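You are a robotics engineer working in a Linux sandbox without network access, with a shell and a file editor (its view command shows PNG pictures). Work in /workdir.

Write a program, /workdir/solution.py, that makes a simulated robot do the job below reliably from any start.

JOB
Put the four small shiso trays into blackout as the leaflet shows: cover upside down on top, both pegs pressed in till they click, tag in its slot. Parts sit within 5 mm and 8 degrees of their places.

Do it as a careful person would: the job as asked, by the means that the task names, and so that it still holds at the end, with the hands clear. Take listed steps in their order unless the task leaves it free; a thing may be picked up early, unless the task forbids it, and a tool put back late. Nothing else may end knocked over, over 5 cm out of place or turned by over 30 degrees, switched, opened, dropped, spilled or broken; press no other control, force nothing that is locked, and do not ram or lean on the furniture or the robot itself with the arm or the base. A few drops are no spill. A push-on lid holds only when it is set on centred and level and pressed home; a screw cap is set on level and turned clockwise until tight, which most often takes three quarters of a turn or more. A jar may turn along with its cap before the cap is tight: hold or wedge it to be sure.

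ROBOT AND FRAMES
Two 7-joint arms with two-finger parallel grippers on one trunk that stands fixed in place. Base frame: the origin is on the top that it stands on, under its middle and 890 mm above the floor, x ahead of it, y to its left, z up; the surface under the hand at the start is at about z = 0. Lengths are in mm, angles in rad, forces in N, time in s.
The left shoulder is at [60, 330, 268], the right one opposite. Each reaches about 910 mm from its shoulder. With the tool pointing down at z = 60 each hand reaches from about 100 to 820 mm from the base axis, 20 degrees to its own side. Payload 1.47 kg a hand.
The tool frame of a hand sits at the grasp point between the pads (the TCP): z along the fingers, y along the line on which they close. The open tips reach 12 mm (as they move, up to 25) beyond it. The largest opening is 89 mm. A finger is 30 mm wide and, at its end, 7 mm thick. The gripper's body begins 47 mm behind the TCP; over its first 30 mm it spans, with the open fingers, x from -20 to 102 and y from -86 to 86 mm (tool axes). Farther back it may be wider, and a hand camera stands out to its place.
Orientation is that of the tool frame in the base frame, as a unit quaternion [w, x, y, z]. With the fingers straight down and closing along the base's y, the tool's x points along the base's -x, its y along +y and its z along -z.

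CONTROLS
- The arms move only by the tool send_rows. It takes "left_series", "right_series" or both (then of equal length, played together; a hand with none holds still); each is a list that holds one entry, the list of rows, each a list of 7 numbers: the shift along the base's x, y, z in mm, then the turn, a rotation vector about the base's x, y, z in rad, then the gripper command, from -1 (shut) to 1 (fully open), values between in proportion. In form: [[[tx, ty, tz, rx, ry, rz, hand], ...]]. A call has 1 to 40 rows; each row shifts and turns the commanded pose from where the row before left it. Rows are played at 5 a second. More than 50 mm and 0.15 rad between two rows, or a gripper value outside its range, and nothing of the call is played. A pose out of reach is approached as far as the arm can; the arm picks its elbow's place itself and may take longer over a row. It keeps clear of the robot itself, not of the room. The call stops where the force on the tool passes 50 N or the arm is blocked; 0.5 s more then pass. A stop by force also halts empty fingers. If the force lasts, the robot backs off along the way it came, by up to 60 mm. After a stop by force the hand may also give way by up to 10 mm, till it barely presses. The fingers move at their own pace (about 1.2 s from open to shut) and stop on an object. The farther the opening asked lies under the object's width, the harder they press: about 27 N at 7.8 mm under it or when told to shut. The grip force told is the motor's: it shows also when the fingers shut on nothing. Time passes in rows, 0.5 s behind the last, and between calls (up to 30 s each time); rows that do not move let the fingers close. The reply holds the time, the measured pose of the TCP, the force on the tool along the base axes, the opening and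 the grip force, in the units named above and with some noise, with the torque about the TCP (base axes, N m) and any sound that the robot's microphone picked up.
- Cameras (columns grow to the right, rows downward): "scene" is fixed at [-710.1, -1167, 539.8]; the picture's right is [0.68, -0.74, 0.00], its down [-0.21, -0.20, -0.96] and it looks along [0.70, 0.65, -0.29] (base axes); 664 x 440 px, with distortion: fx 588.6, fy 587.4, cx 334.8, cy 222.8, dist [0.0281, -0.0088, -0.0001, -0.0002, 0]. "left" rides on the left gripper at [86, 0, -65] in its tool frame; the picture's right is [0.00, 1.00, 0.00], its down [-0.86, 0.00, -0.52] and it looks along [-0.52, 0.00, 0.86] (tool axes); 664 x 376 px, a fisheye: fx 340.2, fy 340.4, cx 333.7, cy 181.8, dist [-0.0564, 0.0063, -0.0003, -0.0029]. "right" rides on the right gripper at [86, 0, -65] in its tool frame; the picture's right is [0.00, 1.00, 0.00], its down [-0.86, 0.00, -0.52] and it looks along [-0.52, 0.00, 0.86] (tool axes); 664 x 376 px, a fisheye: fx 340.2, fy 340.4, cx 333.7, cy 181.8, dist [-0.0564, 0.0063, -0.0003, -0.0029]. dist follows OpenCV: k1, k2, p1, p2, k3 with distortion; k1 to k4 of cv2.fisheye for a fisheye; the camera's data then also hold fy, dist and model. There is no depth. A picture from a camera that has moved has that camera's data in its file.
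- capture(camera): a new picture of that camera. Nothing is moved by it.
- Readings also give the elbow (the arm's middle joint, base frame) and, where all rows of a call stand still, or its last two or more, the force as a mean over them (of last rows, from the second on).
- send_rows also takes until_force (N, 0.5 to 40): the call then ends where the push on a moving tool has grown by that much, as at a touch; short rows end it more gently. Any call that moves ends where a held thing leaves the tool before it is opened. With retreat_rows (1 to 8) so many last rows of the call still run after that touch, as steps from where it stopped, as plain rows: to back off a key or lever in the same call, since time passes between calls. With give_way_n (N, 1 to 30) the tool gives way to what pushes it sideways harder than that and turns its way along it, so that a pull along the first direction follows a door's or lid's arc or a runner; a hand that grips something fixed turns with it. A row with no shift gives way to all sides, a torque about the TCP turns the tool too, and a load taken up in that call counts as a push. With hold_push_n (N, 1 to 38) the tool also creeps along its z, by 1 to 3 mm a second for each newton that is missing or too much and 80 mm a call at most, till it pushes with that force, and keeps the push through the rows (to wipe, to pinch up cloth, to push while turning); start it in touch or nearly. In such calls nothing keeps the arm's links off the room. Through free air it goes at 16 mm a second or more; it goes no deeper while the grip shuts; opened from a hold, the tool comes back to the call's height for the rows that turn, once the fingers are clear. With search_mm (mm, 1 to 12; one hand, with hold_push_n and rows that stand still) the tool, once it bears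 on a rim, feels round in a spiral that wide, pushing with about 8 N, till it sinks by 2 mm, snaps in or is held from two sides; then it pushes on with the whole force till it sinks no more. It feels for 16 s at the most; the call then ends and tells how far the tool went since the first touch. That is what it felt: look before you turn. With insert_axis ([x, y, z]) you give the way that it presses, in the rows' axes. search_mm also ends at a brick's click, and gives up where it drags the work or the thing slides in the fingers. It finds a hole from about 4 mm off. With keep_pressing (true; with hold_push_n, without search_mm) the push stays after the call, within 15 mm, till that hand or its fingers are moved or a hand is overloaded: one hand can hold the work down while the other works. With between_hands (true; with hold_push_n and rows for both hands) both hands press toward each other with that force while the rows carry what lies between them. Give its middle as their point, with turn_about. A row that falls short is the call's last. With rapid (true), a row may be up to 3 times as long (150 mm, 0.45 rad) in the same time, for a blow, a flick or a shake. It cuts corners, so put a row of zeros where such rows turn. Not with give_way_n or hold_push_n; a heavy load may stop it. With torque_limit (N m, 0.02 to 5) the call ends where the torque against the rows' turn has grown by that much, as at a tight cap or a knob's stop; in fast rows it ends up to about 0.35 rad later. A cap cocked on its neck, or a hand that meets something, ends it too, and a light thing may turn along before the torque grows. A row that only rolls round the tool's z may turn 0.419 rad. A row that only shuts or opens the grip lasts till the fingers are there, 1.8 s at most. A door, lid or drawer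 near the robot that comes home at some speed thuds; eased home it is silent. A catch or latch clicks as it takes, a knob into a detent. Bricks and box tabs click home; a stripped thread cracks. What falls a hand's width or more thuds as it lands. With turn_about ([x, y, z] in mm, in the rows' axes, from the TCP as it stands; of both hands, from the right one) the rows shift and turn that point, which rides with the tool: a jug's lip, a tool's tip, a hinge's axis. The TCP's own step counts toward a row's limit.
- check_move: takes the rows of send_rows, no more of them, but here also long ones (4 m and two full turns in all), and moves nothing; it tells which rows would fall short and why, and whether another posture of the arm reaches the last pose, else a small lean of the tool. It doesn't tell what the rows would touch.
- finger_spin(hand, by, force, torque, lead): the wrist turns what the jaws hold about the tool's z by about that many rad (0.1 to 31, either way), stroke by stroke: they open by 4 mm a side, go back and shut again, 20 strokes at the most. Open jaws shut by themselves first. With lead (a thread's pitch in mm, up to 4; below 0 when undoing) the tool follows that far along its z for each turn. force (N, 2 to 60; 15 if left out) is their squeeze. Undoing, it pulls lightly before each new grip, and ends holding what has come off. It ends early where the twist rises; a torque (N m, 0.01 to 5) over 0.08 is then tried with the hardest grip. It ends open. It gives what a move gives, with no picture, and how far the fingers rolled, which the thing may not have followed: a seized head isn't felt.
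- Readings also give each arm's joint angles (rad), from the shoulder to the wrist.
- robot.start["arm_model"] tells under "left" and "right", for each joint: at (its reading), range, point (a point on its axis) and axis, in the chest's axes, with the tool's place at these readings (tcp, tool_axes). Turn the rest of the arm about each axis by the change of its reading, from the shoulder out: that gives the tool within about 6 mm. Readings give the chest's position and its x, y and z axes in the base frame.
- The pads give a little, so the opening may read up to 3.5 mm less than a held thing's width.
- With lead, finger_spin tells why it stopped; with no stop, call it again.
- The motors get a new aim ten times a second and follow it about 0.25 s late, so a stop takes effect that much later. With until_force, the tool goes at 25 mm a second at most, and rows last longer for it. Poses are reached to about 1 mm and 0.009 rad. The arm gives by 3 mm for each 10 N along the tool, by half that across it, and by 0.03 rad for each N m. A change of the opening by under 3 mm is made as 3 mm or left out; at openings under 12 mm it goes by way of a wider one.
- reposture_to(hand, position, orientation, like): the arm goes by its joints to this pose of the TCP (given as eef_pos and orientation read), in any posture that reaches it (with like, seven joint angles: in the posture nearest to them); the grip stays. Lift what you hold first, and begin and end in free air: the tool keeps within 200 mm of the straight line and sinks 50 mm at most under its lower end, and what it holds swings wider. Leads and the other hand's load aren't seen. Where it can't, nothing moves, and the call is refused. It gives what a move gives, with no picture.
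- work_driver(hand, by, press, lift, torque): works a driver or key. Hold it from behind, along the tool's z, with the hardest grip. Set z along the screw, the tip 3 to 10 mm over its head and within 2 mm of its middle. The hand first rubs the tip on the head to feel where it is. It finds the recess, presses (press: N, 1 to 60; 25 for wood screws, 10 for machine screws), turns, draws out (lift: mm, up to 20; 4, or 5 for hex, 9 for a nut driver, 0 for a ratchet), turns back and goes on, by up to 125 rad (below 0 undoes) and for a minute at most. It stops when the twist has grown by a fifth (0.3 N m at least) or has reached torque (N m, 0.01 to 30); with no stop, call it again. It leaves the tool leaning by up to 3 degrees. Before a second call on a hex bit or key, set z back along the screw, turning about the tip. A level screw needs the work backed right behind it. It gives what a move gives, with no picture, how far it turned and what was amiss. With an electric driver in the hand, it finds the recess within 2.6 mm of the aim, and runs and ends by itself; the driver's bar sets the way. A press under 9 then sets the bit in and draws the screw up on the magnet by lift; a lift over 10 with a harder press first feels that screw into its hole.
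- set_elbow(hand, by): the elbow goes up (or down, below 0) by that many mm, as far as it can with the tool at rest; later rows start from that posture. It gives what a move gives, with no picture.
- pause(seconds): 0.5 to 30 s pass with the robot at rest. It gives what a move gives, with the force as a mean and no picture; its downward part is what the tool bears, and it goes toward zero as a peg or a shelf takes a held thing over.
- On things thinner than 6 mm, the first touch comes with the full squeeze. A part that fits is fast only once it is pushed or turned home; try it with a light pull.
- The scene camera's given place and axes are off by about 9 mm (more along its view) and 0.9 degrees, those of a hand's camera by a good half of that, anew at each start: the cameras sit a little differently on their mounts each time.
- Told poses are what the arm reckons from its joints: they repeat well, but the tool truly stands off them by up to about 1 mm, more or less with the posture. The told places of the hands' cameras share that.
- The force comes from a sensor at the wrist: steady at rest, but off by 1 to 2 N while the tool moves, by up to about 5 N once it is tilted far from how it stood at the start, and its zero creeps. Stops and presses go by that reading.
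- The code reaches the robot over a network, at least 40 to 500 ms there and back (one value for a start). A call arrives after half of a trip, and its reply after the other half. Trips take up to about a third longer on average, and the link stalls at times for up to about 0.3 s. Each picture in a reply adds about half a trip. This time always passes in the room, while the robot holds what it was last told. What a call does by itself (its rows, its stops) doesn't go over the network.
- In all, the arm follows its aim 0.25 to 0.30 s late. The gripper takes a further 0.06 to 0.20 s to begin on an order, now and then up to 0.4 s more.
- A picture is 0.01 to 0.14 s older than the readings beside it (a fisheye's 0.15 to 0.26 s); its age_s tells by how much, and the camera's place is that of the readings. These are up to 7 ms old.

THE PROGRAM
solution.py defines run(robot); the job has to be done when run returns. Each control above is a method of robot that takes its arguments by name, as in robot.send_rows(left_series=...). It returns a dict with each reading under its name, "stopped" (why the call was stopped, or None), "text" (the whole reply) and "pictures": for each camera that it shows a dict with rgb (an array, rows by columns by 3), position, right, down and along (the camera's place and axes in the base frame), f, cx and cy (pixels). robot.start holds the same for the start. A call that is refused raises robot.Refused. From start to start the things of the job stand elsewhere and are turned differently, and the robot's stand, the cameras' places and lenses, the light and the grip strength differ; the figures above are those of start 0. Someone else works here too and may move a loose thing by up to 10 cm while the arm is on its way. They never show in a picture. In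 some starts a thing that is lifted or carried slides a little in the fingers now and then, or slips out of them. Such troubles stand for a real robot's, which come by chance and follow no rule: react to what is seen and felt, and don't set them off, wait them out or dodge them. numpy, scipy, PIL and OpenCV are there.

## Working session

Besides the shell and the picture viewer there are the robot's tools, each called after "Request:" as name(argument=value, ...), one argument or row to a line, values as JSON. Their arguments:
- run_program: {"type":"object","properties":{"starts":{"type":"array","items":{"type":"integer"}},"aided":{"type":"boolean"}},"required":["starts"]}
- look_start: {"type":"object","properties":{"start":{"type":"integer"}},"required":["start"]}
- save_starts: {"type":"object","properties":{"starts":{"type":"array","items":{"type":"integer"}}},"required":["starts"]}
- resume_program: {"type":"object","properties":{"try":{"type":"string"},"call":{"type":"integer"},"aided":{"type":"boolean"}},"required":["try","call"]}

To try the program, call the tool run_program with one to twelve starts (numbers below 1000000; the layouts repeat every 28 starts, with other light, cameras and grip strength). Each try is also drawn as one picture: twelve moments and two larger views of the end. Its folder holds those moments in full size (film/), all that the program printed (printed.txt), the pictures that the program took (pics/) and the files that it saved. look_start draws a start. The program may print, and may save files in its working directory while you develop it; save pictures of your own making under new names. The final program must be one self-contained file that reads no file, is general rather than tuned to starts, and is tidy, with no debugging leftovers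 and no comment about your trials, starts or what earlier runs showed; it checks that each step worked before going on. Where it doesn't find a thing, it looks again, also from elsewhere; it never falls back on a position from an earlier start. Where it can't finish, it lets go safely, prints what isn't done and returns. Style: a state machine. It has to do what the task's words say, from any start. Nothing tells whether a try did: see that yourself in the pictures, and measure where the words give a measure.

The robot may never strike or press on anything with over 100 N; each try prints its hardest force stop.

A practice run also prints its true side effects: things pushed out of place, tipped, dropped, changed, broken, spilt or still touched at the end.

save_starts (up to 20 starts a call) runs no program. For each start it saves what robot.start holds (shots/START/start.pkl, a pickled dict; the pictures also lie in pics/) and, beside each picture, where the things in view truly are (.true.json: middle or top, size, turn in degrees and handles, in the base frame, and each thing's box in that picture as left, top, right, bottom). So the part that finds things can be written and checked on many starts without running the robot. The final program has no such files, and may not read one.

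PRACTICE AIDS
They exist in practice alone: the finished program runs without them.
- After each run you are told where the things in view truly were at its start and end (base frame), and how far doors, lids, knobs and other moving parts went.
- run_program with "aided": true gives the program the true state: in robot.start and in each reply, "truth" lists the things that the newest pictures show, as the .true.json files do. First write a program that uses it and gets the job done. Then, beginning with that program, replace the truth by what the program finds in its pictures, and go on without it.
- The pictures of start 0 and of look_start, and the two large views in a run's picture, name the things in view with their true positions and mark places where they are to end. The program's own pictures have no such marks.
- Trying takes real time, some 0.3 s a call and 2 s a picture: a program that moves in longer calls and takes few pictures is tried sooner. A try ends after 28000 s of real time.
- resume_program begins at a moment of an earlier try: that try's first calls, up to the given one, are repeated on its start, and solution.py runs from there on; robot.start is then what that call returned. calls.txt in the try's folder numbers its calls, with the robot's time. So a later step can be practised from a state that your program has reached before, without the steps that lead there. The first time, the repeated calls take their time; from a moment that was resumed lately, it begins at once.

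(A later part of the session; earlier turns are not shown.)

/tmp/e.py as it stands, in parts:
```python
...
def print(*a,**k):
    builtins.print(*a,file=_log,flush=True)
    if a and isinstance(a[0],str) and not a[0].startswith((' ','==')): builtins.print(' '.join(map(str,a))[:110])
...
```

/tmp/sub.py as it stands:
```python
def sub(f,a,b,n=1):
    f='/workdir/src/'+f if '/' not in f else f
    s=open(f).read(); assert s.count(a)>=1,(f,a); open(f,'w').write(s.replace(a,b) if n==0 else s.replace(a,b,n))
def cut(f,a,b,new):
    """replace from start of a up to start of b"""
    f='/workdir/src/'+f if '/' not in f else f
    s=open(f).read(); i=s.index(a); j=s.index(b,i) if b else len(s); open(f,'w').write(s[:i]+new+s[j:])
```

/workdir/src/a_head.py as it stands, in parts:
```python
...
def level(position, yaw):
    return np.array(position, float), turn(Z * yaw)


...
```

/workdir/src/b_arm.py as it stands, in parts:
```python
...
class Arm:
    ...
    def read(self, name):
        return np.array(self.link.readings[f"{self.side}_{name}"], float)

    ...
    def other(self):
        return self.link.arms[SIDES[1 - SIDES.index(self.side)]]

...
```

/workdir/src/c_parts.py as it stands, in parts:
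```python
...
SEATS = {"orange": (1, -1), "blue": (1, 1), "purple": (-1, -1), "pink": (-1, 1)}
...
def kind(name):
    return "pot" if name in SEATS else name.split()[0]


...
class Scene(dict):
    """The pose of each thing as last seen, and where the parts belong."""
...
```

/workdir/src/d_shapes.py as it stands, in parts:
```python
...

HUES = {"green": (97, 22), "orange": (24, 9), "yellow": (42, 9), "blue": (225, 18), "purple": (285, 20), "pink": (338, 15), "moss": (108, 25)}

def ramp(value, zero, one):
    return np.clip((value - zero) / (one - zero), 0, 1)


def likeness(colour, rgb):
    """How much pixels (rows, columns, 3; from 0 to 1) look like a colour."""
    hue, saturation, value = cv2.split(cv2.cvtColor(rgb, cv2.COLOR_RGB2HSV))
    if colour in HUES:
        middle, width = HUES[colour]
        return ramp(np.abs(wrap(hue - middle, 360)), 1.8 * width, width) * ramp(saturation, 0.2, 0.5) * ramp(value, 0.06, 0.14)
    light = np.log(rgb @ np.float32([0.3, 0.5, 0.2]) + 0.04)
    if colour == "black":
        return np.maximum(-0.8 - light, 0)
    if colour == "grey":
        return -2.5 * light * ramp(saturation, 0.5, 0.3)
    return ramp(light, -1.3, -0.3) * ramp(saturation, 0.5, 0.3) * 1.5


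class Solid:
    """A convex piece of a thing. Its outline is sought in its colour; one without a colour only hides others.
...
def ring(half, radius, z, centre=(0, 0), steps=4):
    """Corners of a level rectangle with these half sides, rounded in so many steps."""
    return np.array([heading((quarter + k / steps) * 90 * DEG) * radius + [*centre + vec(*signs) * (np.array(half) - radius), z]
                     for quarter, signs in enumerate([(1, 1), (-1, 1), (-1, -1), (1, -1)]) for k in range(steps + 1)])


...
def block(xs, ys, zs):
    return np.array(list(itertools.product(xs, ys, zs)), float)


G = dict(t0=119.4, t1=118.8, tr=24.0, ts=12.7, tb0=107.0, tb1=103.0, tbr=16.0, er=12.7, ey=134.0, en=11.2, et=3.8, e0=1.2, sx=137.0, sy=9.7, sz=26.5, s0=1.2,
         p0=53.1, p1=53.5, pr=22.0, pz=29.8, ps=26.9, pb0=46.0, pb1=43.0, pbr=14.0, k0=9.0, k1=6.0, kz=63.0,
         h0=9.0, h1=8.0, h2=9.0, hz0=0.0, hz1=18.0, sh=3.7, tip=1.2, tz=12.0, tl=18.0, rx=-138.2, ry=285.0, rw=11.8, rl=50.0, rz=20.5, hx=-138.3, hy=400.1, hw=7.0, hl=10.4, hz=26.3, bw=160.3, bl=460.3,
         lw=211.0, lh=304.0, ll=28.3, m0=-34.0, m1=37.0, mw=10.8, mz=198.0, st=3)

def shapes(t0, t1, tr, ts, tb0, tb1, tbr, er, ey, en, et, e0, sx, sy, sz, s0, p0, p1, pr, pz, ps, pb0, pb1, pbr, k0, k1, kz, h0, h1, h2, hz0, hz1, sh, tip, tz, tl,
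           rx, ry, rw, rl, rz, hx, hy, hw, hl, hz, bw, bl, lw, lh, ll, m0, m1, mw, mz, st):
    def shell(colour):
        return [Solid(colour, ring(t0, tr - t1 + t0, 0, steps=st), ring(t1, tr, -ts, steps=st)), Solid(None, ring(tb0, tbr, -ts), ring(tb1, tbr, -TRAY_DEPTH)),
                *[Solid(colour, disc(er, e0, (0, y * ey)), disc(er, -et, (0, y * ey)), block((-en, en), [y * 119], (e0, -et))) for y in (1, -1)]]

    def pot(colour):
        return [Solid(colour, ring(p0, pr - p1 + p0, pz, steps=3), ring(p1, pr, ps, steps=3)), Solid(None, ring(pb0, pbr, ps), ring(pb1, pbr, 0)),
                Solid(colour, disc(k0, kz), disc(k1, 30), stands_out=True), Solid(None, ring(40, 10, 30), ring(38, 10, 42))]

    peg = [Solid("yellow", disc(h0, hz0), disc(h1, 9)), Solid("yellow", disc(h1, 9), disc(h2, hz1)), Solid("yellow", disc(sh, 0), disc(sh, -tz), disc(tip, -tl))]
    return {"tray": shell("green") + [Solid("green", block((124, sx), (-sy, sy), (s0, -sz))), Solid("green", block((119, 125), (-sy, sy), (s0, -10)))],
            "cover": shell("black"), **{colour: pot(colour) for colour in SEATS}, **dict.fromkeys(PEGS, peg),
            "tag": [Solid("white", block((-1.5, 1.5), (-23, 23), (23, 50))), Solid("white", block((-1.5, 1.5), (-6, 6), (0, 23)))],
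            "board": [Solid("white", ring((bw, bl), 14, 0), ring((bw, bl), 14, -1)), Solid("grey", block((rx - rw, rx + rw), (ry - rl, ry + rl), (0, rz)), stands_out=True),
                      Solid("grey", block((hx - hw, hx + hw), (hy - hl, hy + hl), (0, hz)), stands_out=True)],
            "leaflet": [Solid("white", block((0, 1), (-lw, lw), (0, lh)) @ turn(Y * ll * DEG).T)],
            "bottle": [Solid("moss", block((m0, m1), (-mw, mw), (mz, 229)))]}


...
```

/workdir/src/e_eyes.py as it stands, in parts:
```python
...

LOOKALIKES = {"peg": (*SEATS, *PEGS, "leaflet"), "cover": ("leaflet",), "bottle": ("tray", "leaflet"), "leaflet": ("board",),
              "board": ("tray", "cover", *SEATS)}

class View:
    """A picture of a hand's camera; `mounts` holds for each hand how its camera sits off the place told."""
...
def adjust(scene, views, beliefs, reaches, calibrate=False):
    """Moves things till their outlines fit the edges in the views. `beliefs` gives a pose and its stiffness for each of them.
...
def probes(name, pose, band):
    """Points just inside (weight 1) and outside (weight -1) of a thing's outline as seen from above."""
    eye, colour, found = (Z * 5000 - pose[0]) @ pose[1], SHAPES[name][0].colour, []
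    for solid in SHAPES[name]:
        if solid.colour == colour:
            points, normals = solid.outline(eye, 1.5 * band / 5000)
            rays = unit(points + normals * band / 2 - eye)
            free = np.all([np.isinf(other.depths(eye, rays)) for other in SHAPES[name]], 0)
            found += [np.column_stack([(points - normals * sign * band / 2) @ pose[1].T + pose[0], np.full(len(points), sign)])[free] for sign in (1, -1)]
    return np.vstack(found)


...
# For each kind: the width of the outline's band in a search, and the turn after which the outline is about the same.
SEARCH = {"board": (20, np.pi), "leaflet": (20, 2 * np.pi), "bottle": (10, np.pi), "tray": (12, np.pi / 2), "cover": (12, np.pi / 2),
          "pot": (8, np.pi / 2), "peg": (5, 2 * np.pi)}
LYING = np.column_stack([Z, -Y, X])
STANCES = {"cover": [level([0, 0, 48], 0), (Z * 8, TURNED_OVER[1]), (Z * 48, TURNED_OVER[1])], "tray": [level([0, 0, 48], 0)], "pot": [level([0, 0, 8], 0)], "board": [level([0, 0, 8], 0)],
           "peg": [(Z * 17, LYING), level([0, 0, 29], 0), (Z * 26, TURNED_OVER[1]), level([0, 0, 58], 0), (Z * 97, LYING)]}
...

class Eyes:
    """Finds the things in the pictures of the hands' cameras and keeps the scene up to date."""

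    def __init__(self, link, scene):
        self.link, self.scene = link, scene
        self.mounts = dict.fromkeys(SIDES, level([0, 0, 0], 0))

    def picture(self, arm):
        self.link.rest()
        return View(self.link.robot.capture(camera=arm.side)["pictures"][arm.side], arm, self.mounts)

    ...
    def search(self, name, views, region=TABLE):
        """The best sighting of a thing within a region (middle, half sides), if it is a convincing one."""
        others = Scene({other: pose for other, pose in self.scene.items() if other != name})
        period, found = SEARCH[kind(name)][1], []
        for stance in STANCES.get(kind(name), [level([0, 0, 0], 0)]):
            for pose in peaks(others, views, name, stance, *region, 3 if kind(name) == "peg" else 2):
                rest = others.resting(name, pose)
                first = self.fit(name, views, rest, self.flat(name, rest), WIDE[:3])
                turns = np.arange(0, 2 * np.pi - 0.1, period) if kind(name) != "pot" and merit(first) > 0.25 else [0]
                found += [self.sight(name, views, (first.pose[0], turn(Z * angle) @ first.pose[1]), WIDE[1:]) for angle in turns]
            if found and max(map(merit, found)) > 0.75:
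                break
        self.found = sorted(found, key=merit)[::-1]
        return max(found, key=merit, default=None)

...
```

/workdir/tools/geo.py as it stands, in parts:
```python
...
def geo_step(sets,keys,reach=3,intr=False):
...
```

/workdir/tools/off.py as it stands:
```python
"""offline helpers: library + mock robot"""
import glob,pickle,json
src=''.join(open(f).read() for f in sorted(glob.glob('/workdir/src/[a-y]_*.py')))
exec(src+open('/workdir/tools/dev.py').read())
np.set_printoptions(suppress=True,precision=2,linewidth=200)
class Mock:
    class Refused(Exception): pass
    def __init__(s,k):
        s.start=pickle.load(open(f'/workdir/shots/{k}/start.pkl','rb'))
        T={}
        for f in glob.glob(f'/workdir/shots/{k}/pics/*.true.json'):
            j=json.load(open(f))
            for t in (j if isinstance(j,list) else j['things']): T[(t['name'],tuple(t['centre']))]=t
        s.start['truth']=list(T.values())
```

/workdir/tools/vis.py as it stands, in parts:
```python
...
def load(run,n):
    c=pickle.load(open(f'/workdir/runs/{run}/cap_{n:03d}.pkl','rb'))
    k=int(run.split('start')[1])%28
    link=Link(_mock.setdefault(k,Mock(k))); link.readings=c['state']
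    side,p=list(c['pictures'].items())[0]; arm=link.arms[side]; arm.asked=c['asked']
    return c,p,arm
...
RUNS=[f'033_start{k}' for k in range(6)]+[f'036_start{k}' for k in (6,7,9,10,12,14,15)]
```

View /workdir/view/a.png

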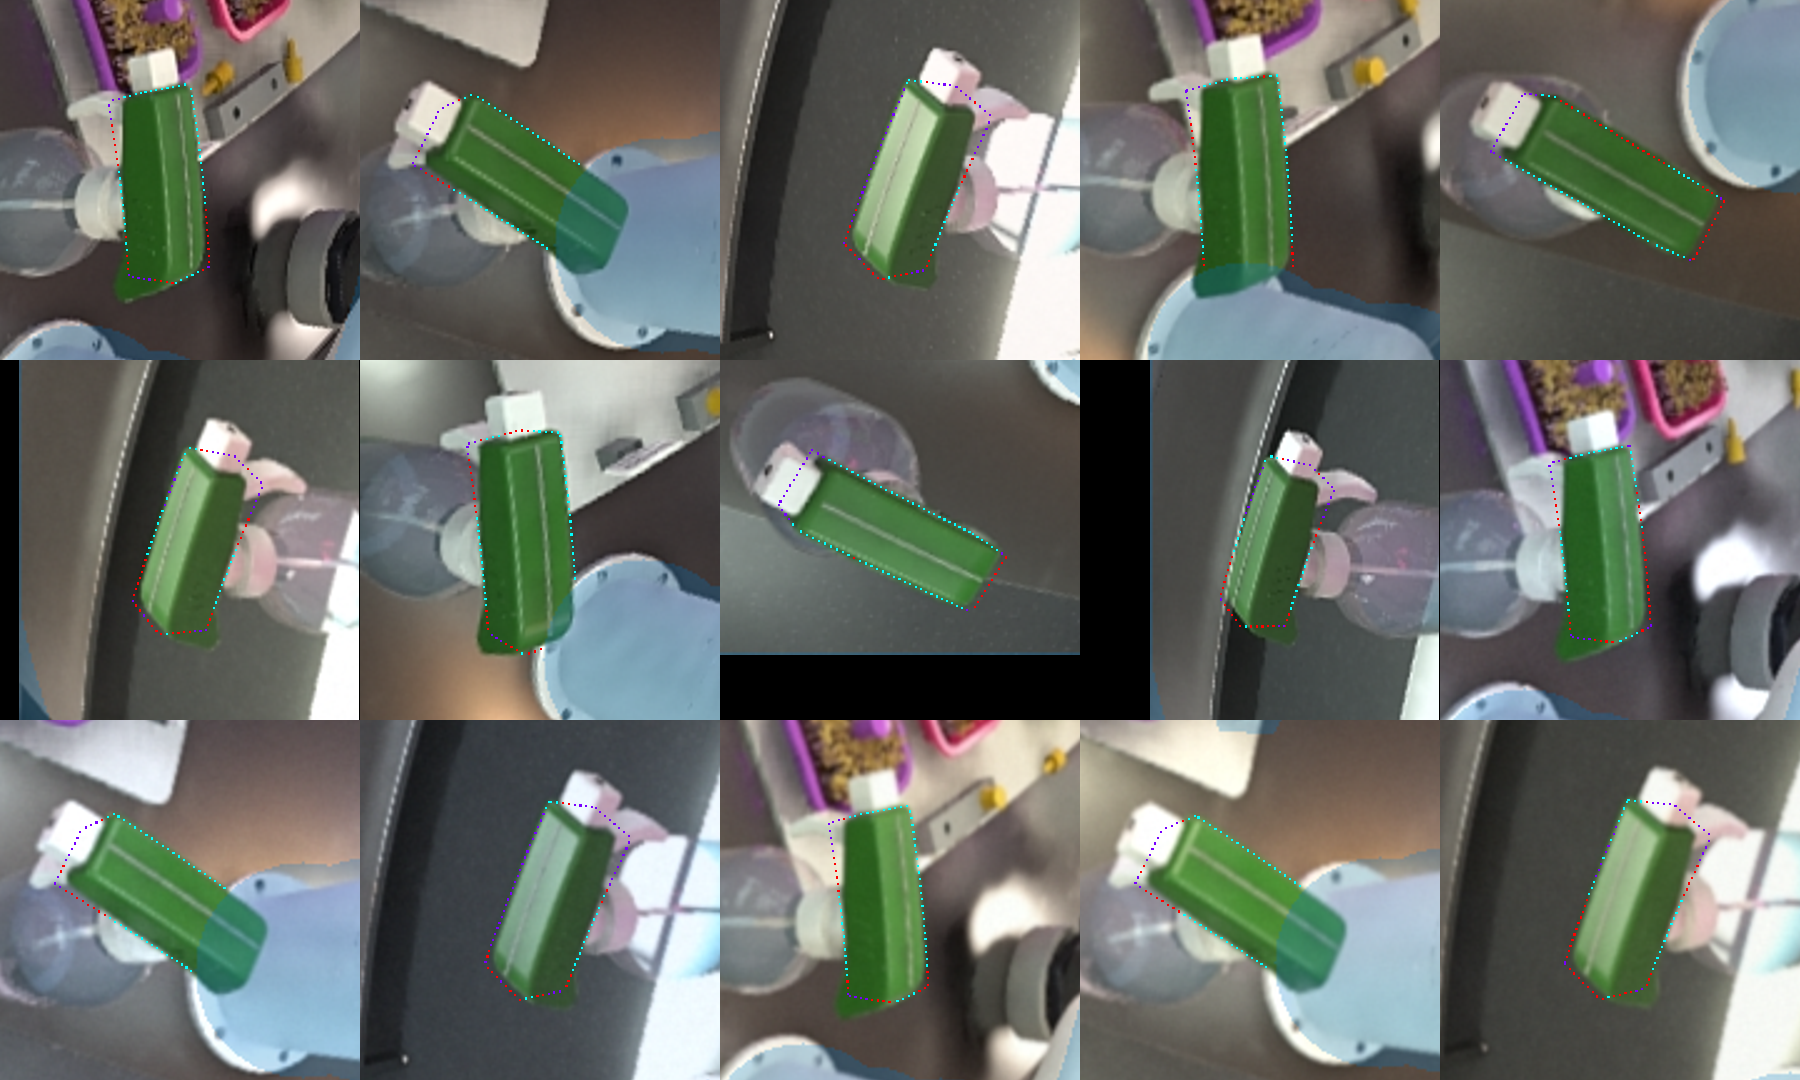

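```bash
cd /workdir && python3 - <<'E'
exec(open('/tmp/sub.py').read())
f='d_shapes.py'
sub(f,"m0=-34.0, m1=37.0, mw=10.8, mz=198.0,","m0=-34.0, m1=46.0, mw=10.8, mz=207.0, m2=192.0, m3=35.0, m4=225.0, m5=229.0,")
sub(f,"m0, m1, mw, mz, st","m0, m1, mw, mz, m2, m3, m4, m5, st")
sub(f,"block((m0, m1), (-mw, mw), (mz, 229))","[(x, y, z) for x, z in ((m0, mz), (m0, m5), (m3, m4), (m1, m2)) for y in (-mw, mw)]")
cut(f,'            "board": [Solid("white"','            "leaflet"','''            "board": [Solid("grey", block((rx - rw, rx + rw), (ry - rl, ry + rl), (0, rz)), stands_out=True),
                      Solid("grey", block((hx - hw, hx + hw), (hy - hl, hy + hl), (0, hz)), stands_out=True), Solid("white", ring((bw, bl), 14, 0), ring((bw, bl), 14, -1))],
''')
sub(f,'''HUES = {"green": (97, 22), "orange": (24, 9), "yellow": (42, 9), "blue": (225, 18), "purple": (285, 20), "pink": (338, 15), "moss": (108, 25)}''',
'''# Hue and its spread in degrees, and the saturation from which a pixel counts in full.
HUES = {"green": (97, 22, 0.5), "orange": (24, 9, 0.5), "yellow": (42, 9, 0.5), "blue": (225, 18, 0.5), "purple": (285, 20, 0.5),
        "pink": (338, 15, 0.5), "moss": (115, 18, 0.3)}''')
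sub(f,"middle, width = HUES","middle, width, vivid = HUES")
sub(f,"ramp(saturation, 0.2, 0.5) * ramp(value","ramp(saturation, 0.4 * vivid, vivid) * ramp(value")
f='e_eyes.py'
sub(f,'''"board": (20, np.pi), "leaflet": (20, 2 * np.pi), "bottle": (10, np.pi)''','''"board": (8, 2 * np.pi), "leaflet": (20, 2 * np.pi), "bottle": (10, 2 * np.pi)''')
sub(f,'''"board": [level([0, 0, 8], 0)]''','''"board": [level([138, -320, 8], 0)]''')
sub(f,'''for other in SHAPES[name]], 0)''','''for other in SHAPES[name] if other.colour == colour], 0)''')
sub(f,'''

class Eyes:''','''

def worth(sighting):
    return 1.5 * sighting.hits - 0.5 * sighting.count


class Eyes:''')
sub(f,'3 if kind(name) == "peg" else 2)','4 if kind(name) in ("peg", "board", "bottle") else 2)')
sub(f,"sorted(found, key=merit)[::-1]","sorted(found, key=worth)[::-1]")
sub(f,"max(found, key=merit, default=None)","max(found, key=worth, default=None)")
sub(f,'''"leaflet": ("board",),
              "board": ("tray", "cover", *SEATS)}''','''"leaflet": ("board",),
              "board": ("cover",)}''')
E
cat > /tmp/v3.py <<'E'
exec(open('/workdir/tools/vis.py').read()); exec(open('/workdir/tools/geo.py').read())
SHAPES=shapes(**G)
data=[]
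for run in RUNS:
    sc,m,B=pickle.load(open(f'/tmp/fit3_{run}.pkl','rb')); sc=Scene(sc)
    B={k:(sc[k],np.eye(6)*1e4) if k!='bottle' else B[k] for k in ('bottle','tray')}
    data.append((sc,m,B,[View(*load(run,n)[1:],m) for n in range(1,15)]))
keys='m0 m1 mw mz m2 m3 m4 m5'.split()
for it,reach in enumerate((6,4,3,2,2)):
    for sc,m,B,views in data: adjust(sc,views,B,(reach,reach))
    sd,res=geo_step([(m,B,[(v,sc,{n:n for n in B}) for v in views]) for sc,m,B,views in data],keys,reach)
print({k:float(G[k]) for k in keys},res['bottle',0])
E
python3 /tmp/v3.py
```

```text
{'m0': -33.63, 'm1': 48.14, 'mw': 11.42, 'mz': 208.24, 'm2': 189.79, 'm3': 36.91, 'm4': 224.81, 'm5': 228.33} (2681, np.float64(0.02), np.float64(0.36))
```

```bash
cd /workdir && ls && wc -l src/*.py tools/*.py
```

```text
exp.py
exp2.py
pics
runs
shots
solution.py
src
start0
tools
view
   137 src/a_head.py
   395 src/b_arm.py
   200 src/c_parts.py
   107 src/d_shapes.py
   286 src/e_eyes.py
   308 src/f_plans.py
   364 src/g_job.py
    59 tools/ba.py
    42 tools/base.py
    93 tools/base2.py
    22 tools/cam.py
    19 tools/cm.py
    40 tools/dev.py
    53 tools/exp_base.py
    56 tools/exp_job.py
    19 tools/g.py
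    55 tools/geo.py
    37 tools/kin0.py
    16 tools/leaf.py
    14 tools/m1.py
    15 tools/mont.py
    14 tools/off.py
    12 tools/summ.py
    36 tools/trace.py
    42 tools/truth_eyes.py
    31 tools/vis.py
  2472 total
```

```bash
cd /workdir && cat src/a_head.py src/d_shapes.py
```

```text
"""Blackout set: four shiso trays into the watering tray, the cover upside down on top,
two pegs pressed home and the crop tag in its slot.

Lengths are in mm and angles in rad. A pose is a pair (position, rotation matrix) in the base frame.
"""
import collections
import itertools

import cv2
import numpy as np
from scipy.linalg import block_diag
from scipy.spatial import ConvexHull
from scipy.spatial.transform import Rotation

DEG = np.pi / 180
X, Y, Z = np.eye(3)
DOWN = np.diag([-1.0, 1.0, -1.0])
SIDES = ("left", "right")


class Trouble(Exception):
    """A step did not work; the state machine decides how to go on."""


class Unreachable(Trouble):
    """No clear way was found for a move."""


class Slipped(Trouble):
    """A held thing left the fingers."""


class Moved(Trouble):
    """A thing is not where the plan expected it."""


class Lost(Trouble):
    """A thing is not to be seen where it was; the argument is its name."""


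# ---------------------------------------------------------------- geometry

def vec(*values):
    return np.array(values, float)


def unit(v):
    return v / np.linalg.norm(v, axis=-1, keepdims=True)


def turn(rotvec):
    return Rotation.from_rotvec(rotvec).as_matrix()


def rotvec(matrix):
    return Rotation.from_matrix(matrix).as_rotvec()


def heading(angle):
    return vec(np.cos(angle), np.sin(angle), 0)


def bearing(v):
    return np.arctan2(v[1], v[0])


def wrap(angle, period=2 * np.pi):
    return (angle + period / 2) % period - period / 2


def tool_axes(along, closing):
    """Tool orientation whose fingers point `along` and close along `closing`."""
    z = unit(along)
    y = unit(closing - z * (closing @ z))
    return np.column_stack([np.cross(y, z), y, z])


def pointing_down(yaw):
    return turn(Z * yaw) @ DOWN


def compose(a, b):
    return a[0] + a[1] @ b[0], a[1] @ b[1]


def inverse(a):
    return -a[1].T @ a[0], a[1].T


def shifted(pose, offset):
    return pose[0] + offset, pose[1]


def backed(pose, distance):
    """A tool pose drawn back along the fingers."""
    return pose[0] - pose[1][:, 2] * distance, pose[1]


def at_height(pose, z):
    return vec(pose[0][0], pose[0][1], z), pose[1]


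def level(position, yaw):
    return np.array(position, float), turn(Z * yaw)


def yaw_of(pose):
    return bearing(pose[1][:, 0])


def between(a, b, fraction):
    return a[0] + (b[0] - a[0]) * fraction, turn(rotvec(b[1] @ a[1].T) * fraction) @ a[1]


def pieces(a, b, step, angle):
    """How many even steps lead from one pose to the other."""
    return int(np.ceil(max(1, np.linalg.norm(b[0] - a[0]) / step, np.linalg.norm(rotvec(b[1] @ a[1].T)) / angle)))


def apart(a, b):
    """How far two poses differ, with 0.01 rad counted as a millimetre."""
    return max(np.linalg.norm(a[0] - b[0]), 100 * np.linalg.norm(rotvec(a[1] @ b[1].T)))


class Box:
    """An obstacle: a box with rounded edges."""

    def __init__(self, centre, size, radius=0.0, axes=np.eye(3)):
        self.centre, self.size, self.radius, self.axes = vec(*centre), vec(*size), radius, axes
        self.half = np.maximum(self.size / 2 - radius, 0)

    def placed(self, pose):
        return Box(pose[0] + pose[1] @ self.centre, self.size, self.radius, pose[1] @ self.axes)

    def distance(self, points):
        d = np.abs((points - self.centre) @ self.axes) - self.half
        return np.linalg.norm(np.maximum(d, 0), axis=-1) + np.minimum(d.max(-1), 0) - self.radius


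# ---------------------------------------------------------------- how the things look

# Hue and its spread in degrees, and the saturation from which a pixel counts in full.
HUES = {"green": (97, 22, 0.5), "orange": (24, 9, 0.5), "yellow": (42, 9, 0.5), "blue": (225, 18, 0.5), "purple": (285, 20, 0.5),
        "pink": (338, 15, 0.5), "moss": (115, 18, 0.3)}


def ramp(value, zero, one):
    return np.clip((value - zero) / (one - zero), 0, 1)


def likeness(colour, rgb):
    """How much pixels (rows, columns, 3; from 0 to 1) look like a colour."""
    hue, saturation, value = cv2.split(cv2.cvtColor(rgb, cv2.COLOR_RGB2HSV))
    if colour in HUES:
        middle, width, vivid = HUES[colour]
        return ramp(np.abs(wrap(hue - middle, 360)), 1.8 * width, width) * ramp(saturation, 0.4 * vivid, vivid) * ramp(value, 0.06, 0.14)
    light = np.log(rgb @ np.float32([0.3, 0.5, 0.2]) + 0.04)
    if colour == "black":
        return np.maximum(-0.8 - light, 0)
    if colour == "grey":
        return -2.5 * light * ramp(saturation, 0.5, 0.3)
    return ramp(light, -1.3, -0.3) * ramp(saturation, 0.5, 0.3) * 1.5


class Solid:
    """A convex piece of a thing. Its outline is sought in its colour; one without a colour only hides others.

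    A piece that `stands_out` shows also in front of the thing's other pieces."""

    def __init__(self, colour, *corners, stands_out=False):
        corners = np.vstack(corners)
        hull = ConvexHull(corners)
        face, k = np.nonzero(hull.neighbors > np.arange(len(hull.neighbors))[:, None])
        self.colour, self.stands_out, self.middle = colour, stands_out, corners.mean(0)
        self.radius = np.linalg.norm(corners - self.middle, axis=1).max()
        self.planes = np.unique(hull.equations.round(6), axis=0)
        self.sides = hull.equations[[face, hull.neighbors[face, k]]]
        self.ends = corners[[hull.simplices[face, (k + 1) % 3], hull.simplices[face, (k + 2) % 3]]]

    def outline(self, eye, spacing):
        """Points on the outline as seen from `eye`, so many rad apart, and the outward normals there."""
        facing = self.sides @ np.r_[eye, 1] > 0
        a, b = self.ends[:, facing[0] != facing[1]]
        across = np.cross(unit(a - eye), unit(b - eye))
        lengths = np.linalg.norm(across, axis=1)
        total = np.r_[0, np.cumsum(lengths)]
        at = np.arange(spacing / 2, total[-1], max(spacing, total[-1] / 200))
        k = np.searchsorted(total, at) - 1
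        points, normals = a[k] + (b - a)[k] * ((at - total[k]) / lengths[k])[:, None], across[k] / lengths[k, None]
        return points, normals * np.sign(((points - self.middle) * normals).sum(1, keepdims=True))

    def depths(self, eye, rays):
        """How far unit rays from `eye` go till they meet the piece."""
        depths, offset = np.full(len(rays), np.inf), self.middle - eye
        near = np.flatnonzero(np.maximum(rays @ offset, 0) ** 2 >= offset @ offset - self.radius ** 2)
        if len(near):
            rate = rays[near] @ self.planes[:, :3].T
            at = -(self.planes @ np.r_[eye, 1]) / np.where(rate == 0, 1e-12, rate)
            first, last = np.where(rate < 0, at, -np.inf).max(1), np.where(rate < 0, np.inf, at).min(1)
            depths[near] = np.where((first < last) & (first > 0), first, np.inf)
        return depths


def ring(half, radius, z, centre=(0, 0), steps=4):
    """Corners of a level rectangle with these half sides, rounded in so many steps."""
    return np.array([heading((quarter + k / steps) * 90 * DEG) * radius + [*centre + vec(*signs) * (np.array(half) - radius), z]
                     for quarter, signs in enumerate([(1, 1), (-1, 1), (-1, -1), (1, -1)]) for k in range(steps + 1)])


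def disc(radius, z, centre=(0, 0)):
    return ring(radius, radius, z, centre, 5)


def block(xs, ys, zs):
    return np.array(list(itertools.product(xs, ys, zs)), float)


G = dict(t0=119.4, t1=118.8, tr=24.0, ts=12.7, tb0=107.0, tb1=103.0, tbr=16.0, er=12.7, ey=134.0, en=11.2, et=3.8, e0=1.2, sx=137.0, sy=9.7, sz=26.5, s0=1.2,
         p0=53.1, p1=53.5, pr=22.0, pz=29.8, ps=26.9, pb0=46.0, pb1=43.0, pbr=14.0, k0=9.0, k1=6.0, kz=63.0,
         h0=9.0, h1=8.0, h2=9.0, hz0=0.0, hz1=18.0, sh=3.7, tip=1.2, tz=12.0, tl=18.0, rx=-138.2, ry=285.0, rw=11.8, rl=50.0, rz=20.5, hx=-138.3, hy=400.1, hw=7.0, hl=10.4, hz=26.3, bw=160.3, bl=460.3,
         lw=211.0, lh=304.0, ll=28.3, m0=-34.0, m1=46.0, mw=10.8, mz=207.0, m2=192.0, m3=35.0, m4=225.0, m5=229.0, st=3)


def shapes(t0, t1, tr, ts, tb0, tb1, tbr, er, ey, en, et, e0, sx, sy, sz, s0, p0, p1, pr, pz, ps, pb0, pb1, pbr, k0, k1, kz, h0, h1, h2, hz0, hz1, sh, tip, tz, tl,
           rx, ry, rw, rl, rz, hx, hy, hw, hl, hz, bw, bl, lw, lh, ll, m0, m1, mw, mz, m2, m3, m4, m5, st):
    def shell(colour):
        return [Solid(colour, ring(t0, tr - t1 + t0, 0, steps=st), ring(t1, tr, -ts, steps=st)), Solid(None, ring(tb0, tbr, -ts), ring(tb1, tbr, -TRAY_DEPTH)),
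                *[Solid(colour, disc(er, e0, (0, y * ey)), disc(er, -et, (0, y * ey)), block((-en, en), [y * 119], (e0, -et))) for y in (1, -1)]]

    def pot(colour):
        return [Solid(colour, ring(p0, pr - p1 + p0, pz, steps=3), ring(p1, pr, ps, steps=3)), Solid(None, ring(pb0, pbr, ps), ring(pb1, pbr, 0)),
                Solid(colour, disc(k0, kz), disc(k1, 30), stands_out=True), Solid(None, ring(40, 10, 30), ring(38, 10, 42))]

    peg = [Solid("yellow", disc(h0, hz0), disc(h1, 9)), Solid("yellow", disc(h1, 9), disc(h2, hz1)), Solid("yellow", disc(sh, 0), disc(sh, -tz), disc(tip, -tl))]
    return {"tray": shell("green") + [Solid("green", block((124, sx), (-sy, sy), (s0, -sz))), Solid("green", block((119, 125), (-sy, sy), (s0, -10)))],
            "cover": shell("black"), **{colour: pot(colour) for colour in SEATS}, **dict.fromkeys(PEGS, peg),
            "tag": [Solid("white", block((-1.5, 1.5), (-23, 23), (23, 50))), Solid("white", block((-1.5, 1.5), (-6, 6), (0, 23)))],
            "board": [Solid("grey", block((rx - rw, rx + rw), (ry - rl, ry + rl), (0, rz)), stands_out=True),
                      Solid("grey", block((hx - hw, hx + hw), (hy - hl, hy + hl), (0, hz)), stands_out=True), Solid("white", ring((bw, bl), 14, 0), ring((bw, bl), 14, -1))],
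            "leaflet": [Solid("white", block((0, 1), (-lw, lw), (0, lh)) @ turn(Y * ll * DEG).T)],
            "bottle": [Solid("moss", [(x, y, z) for x, z in ((m0, mz), (m0, m5), (m3, m4), (m1, m2)) for y in (-mw, mw)])]}


SHAPES = shapes(**G)
```

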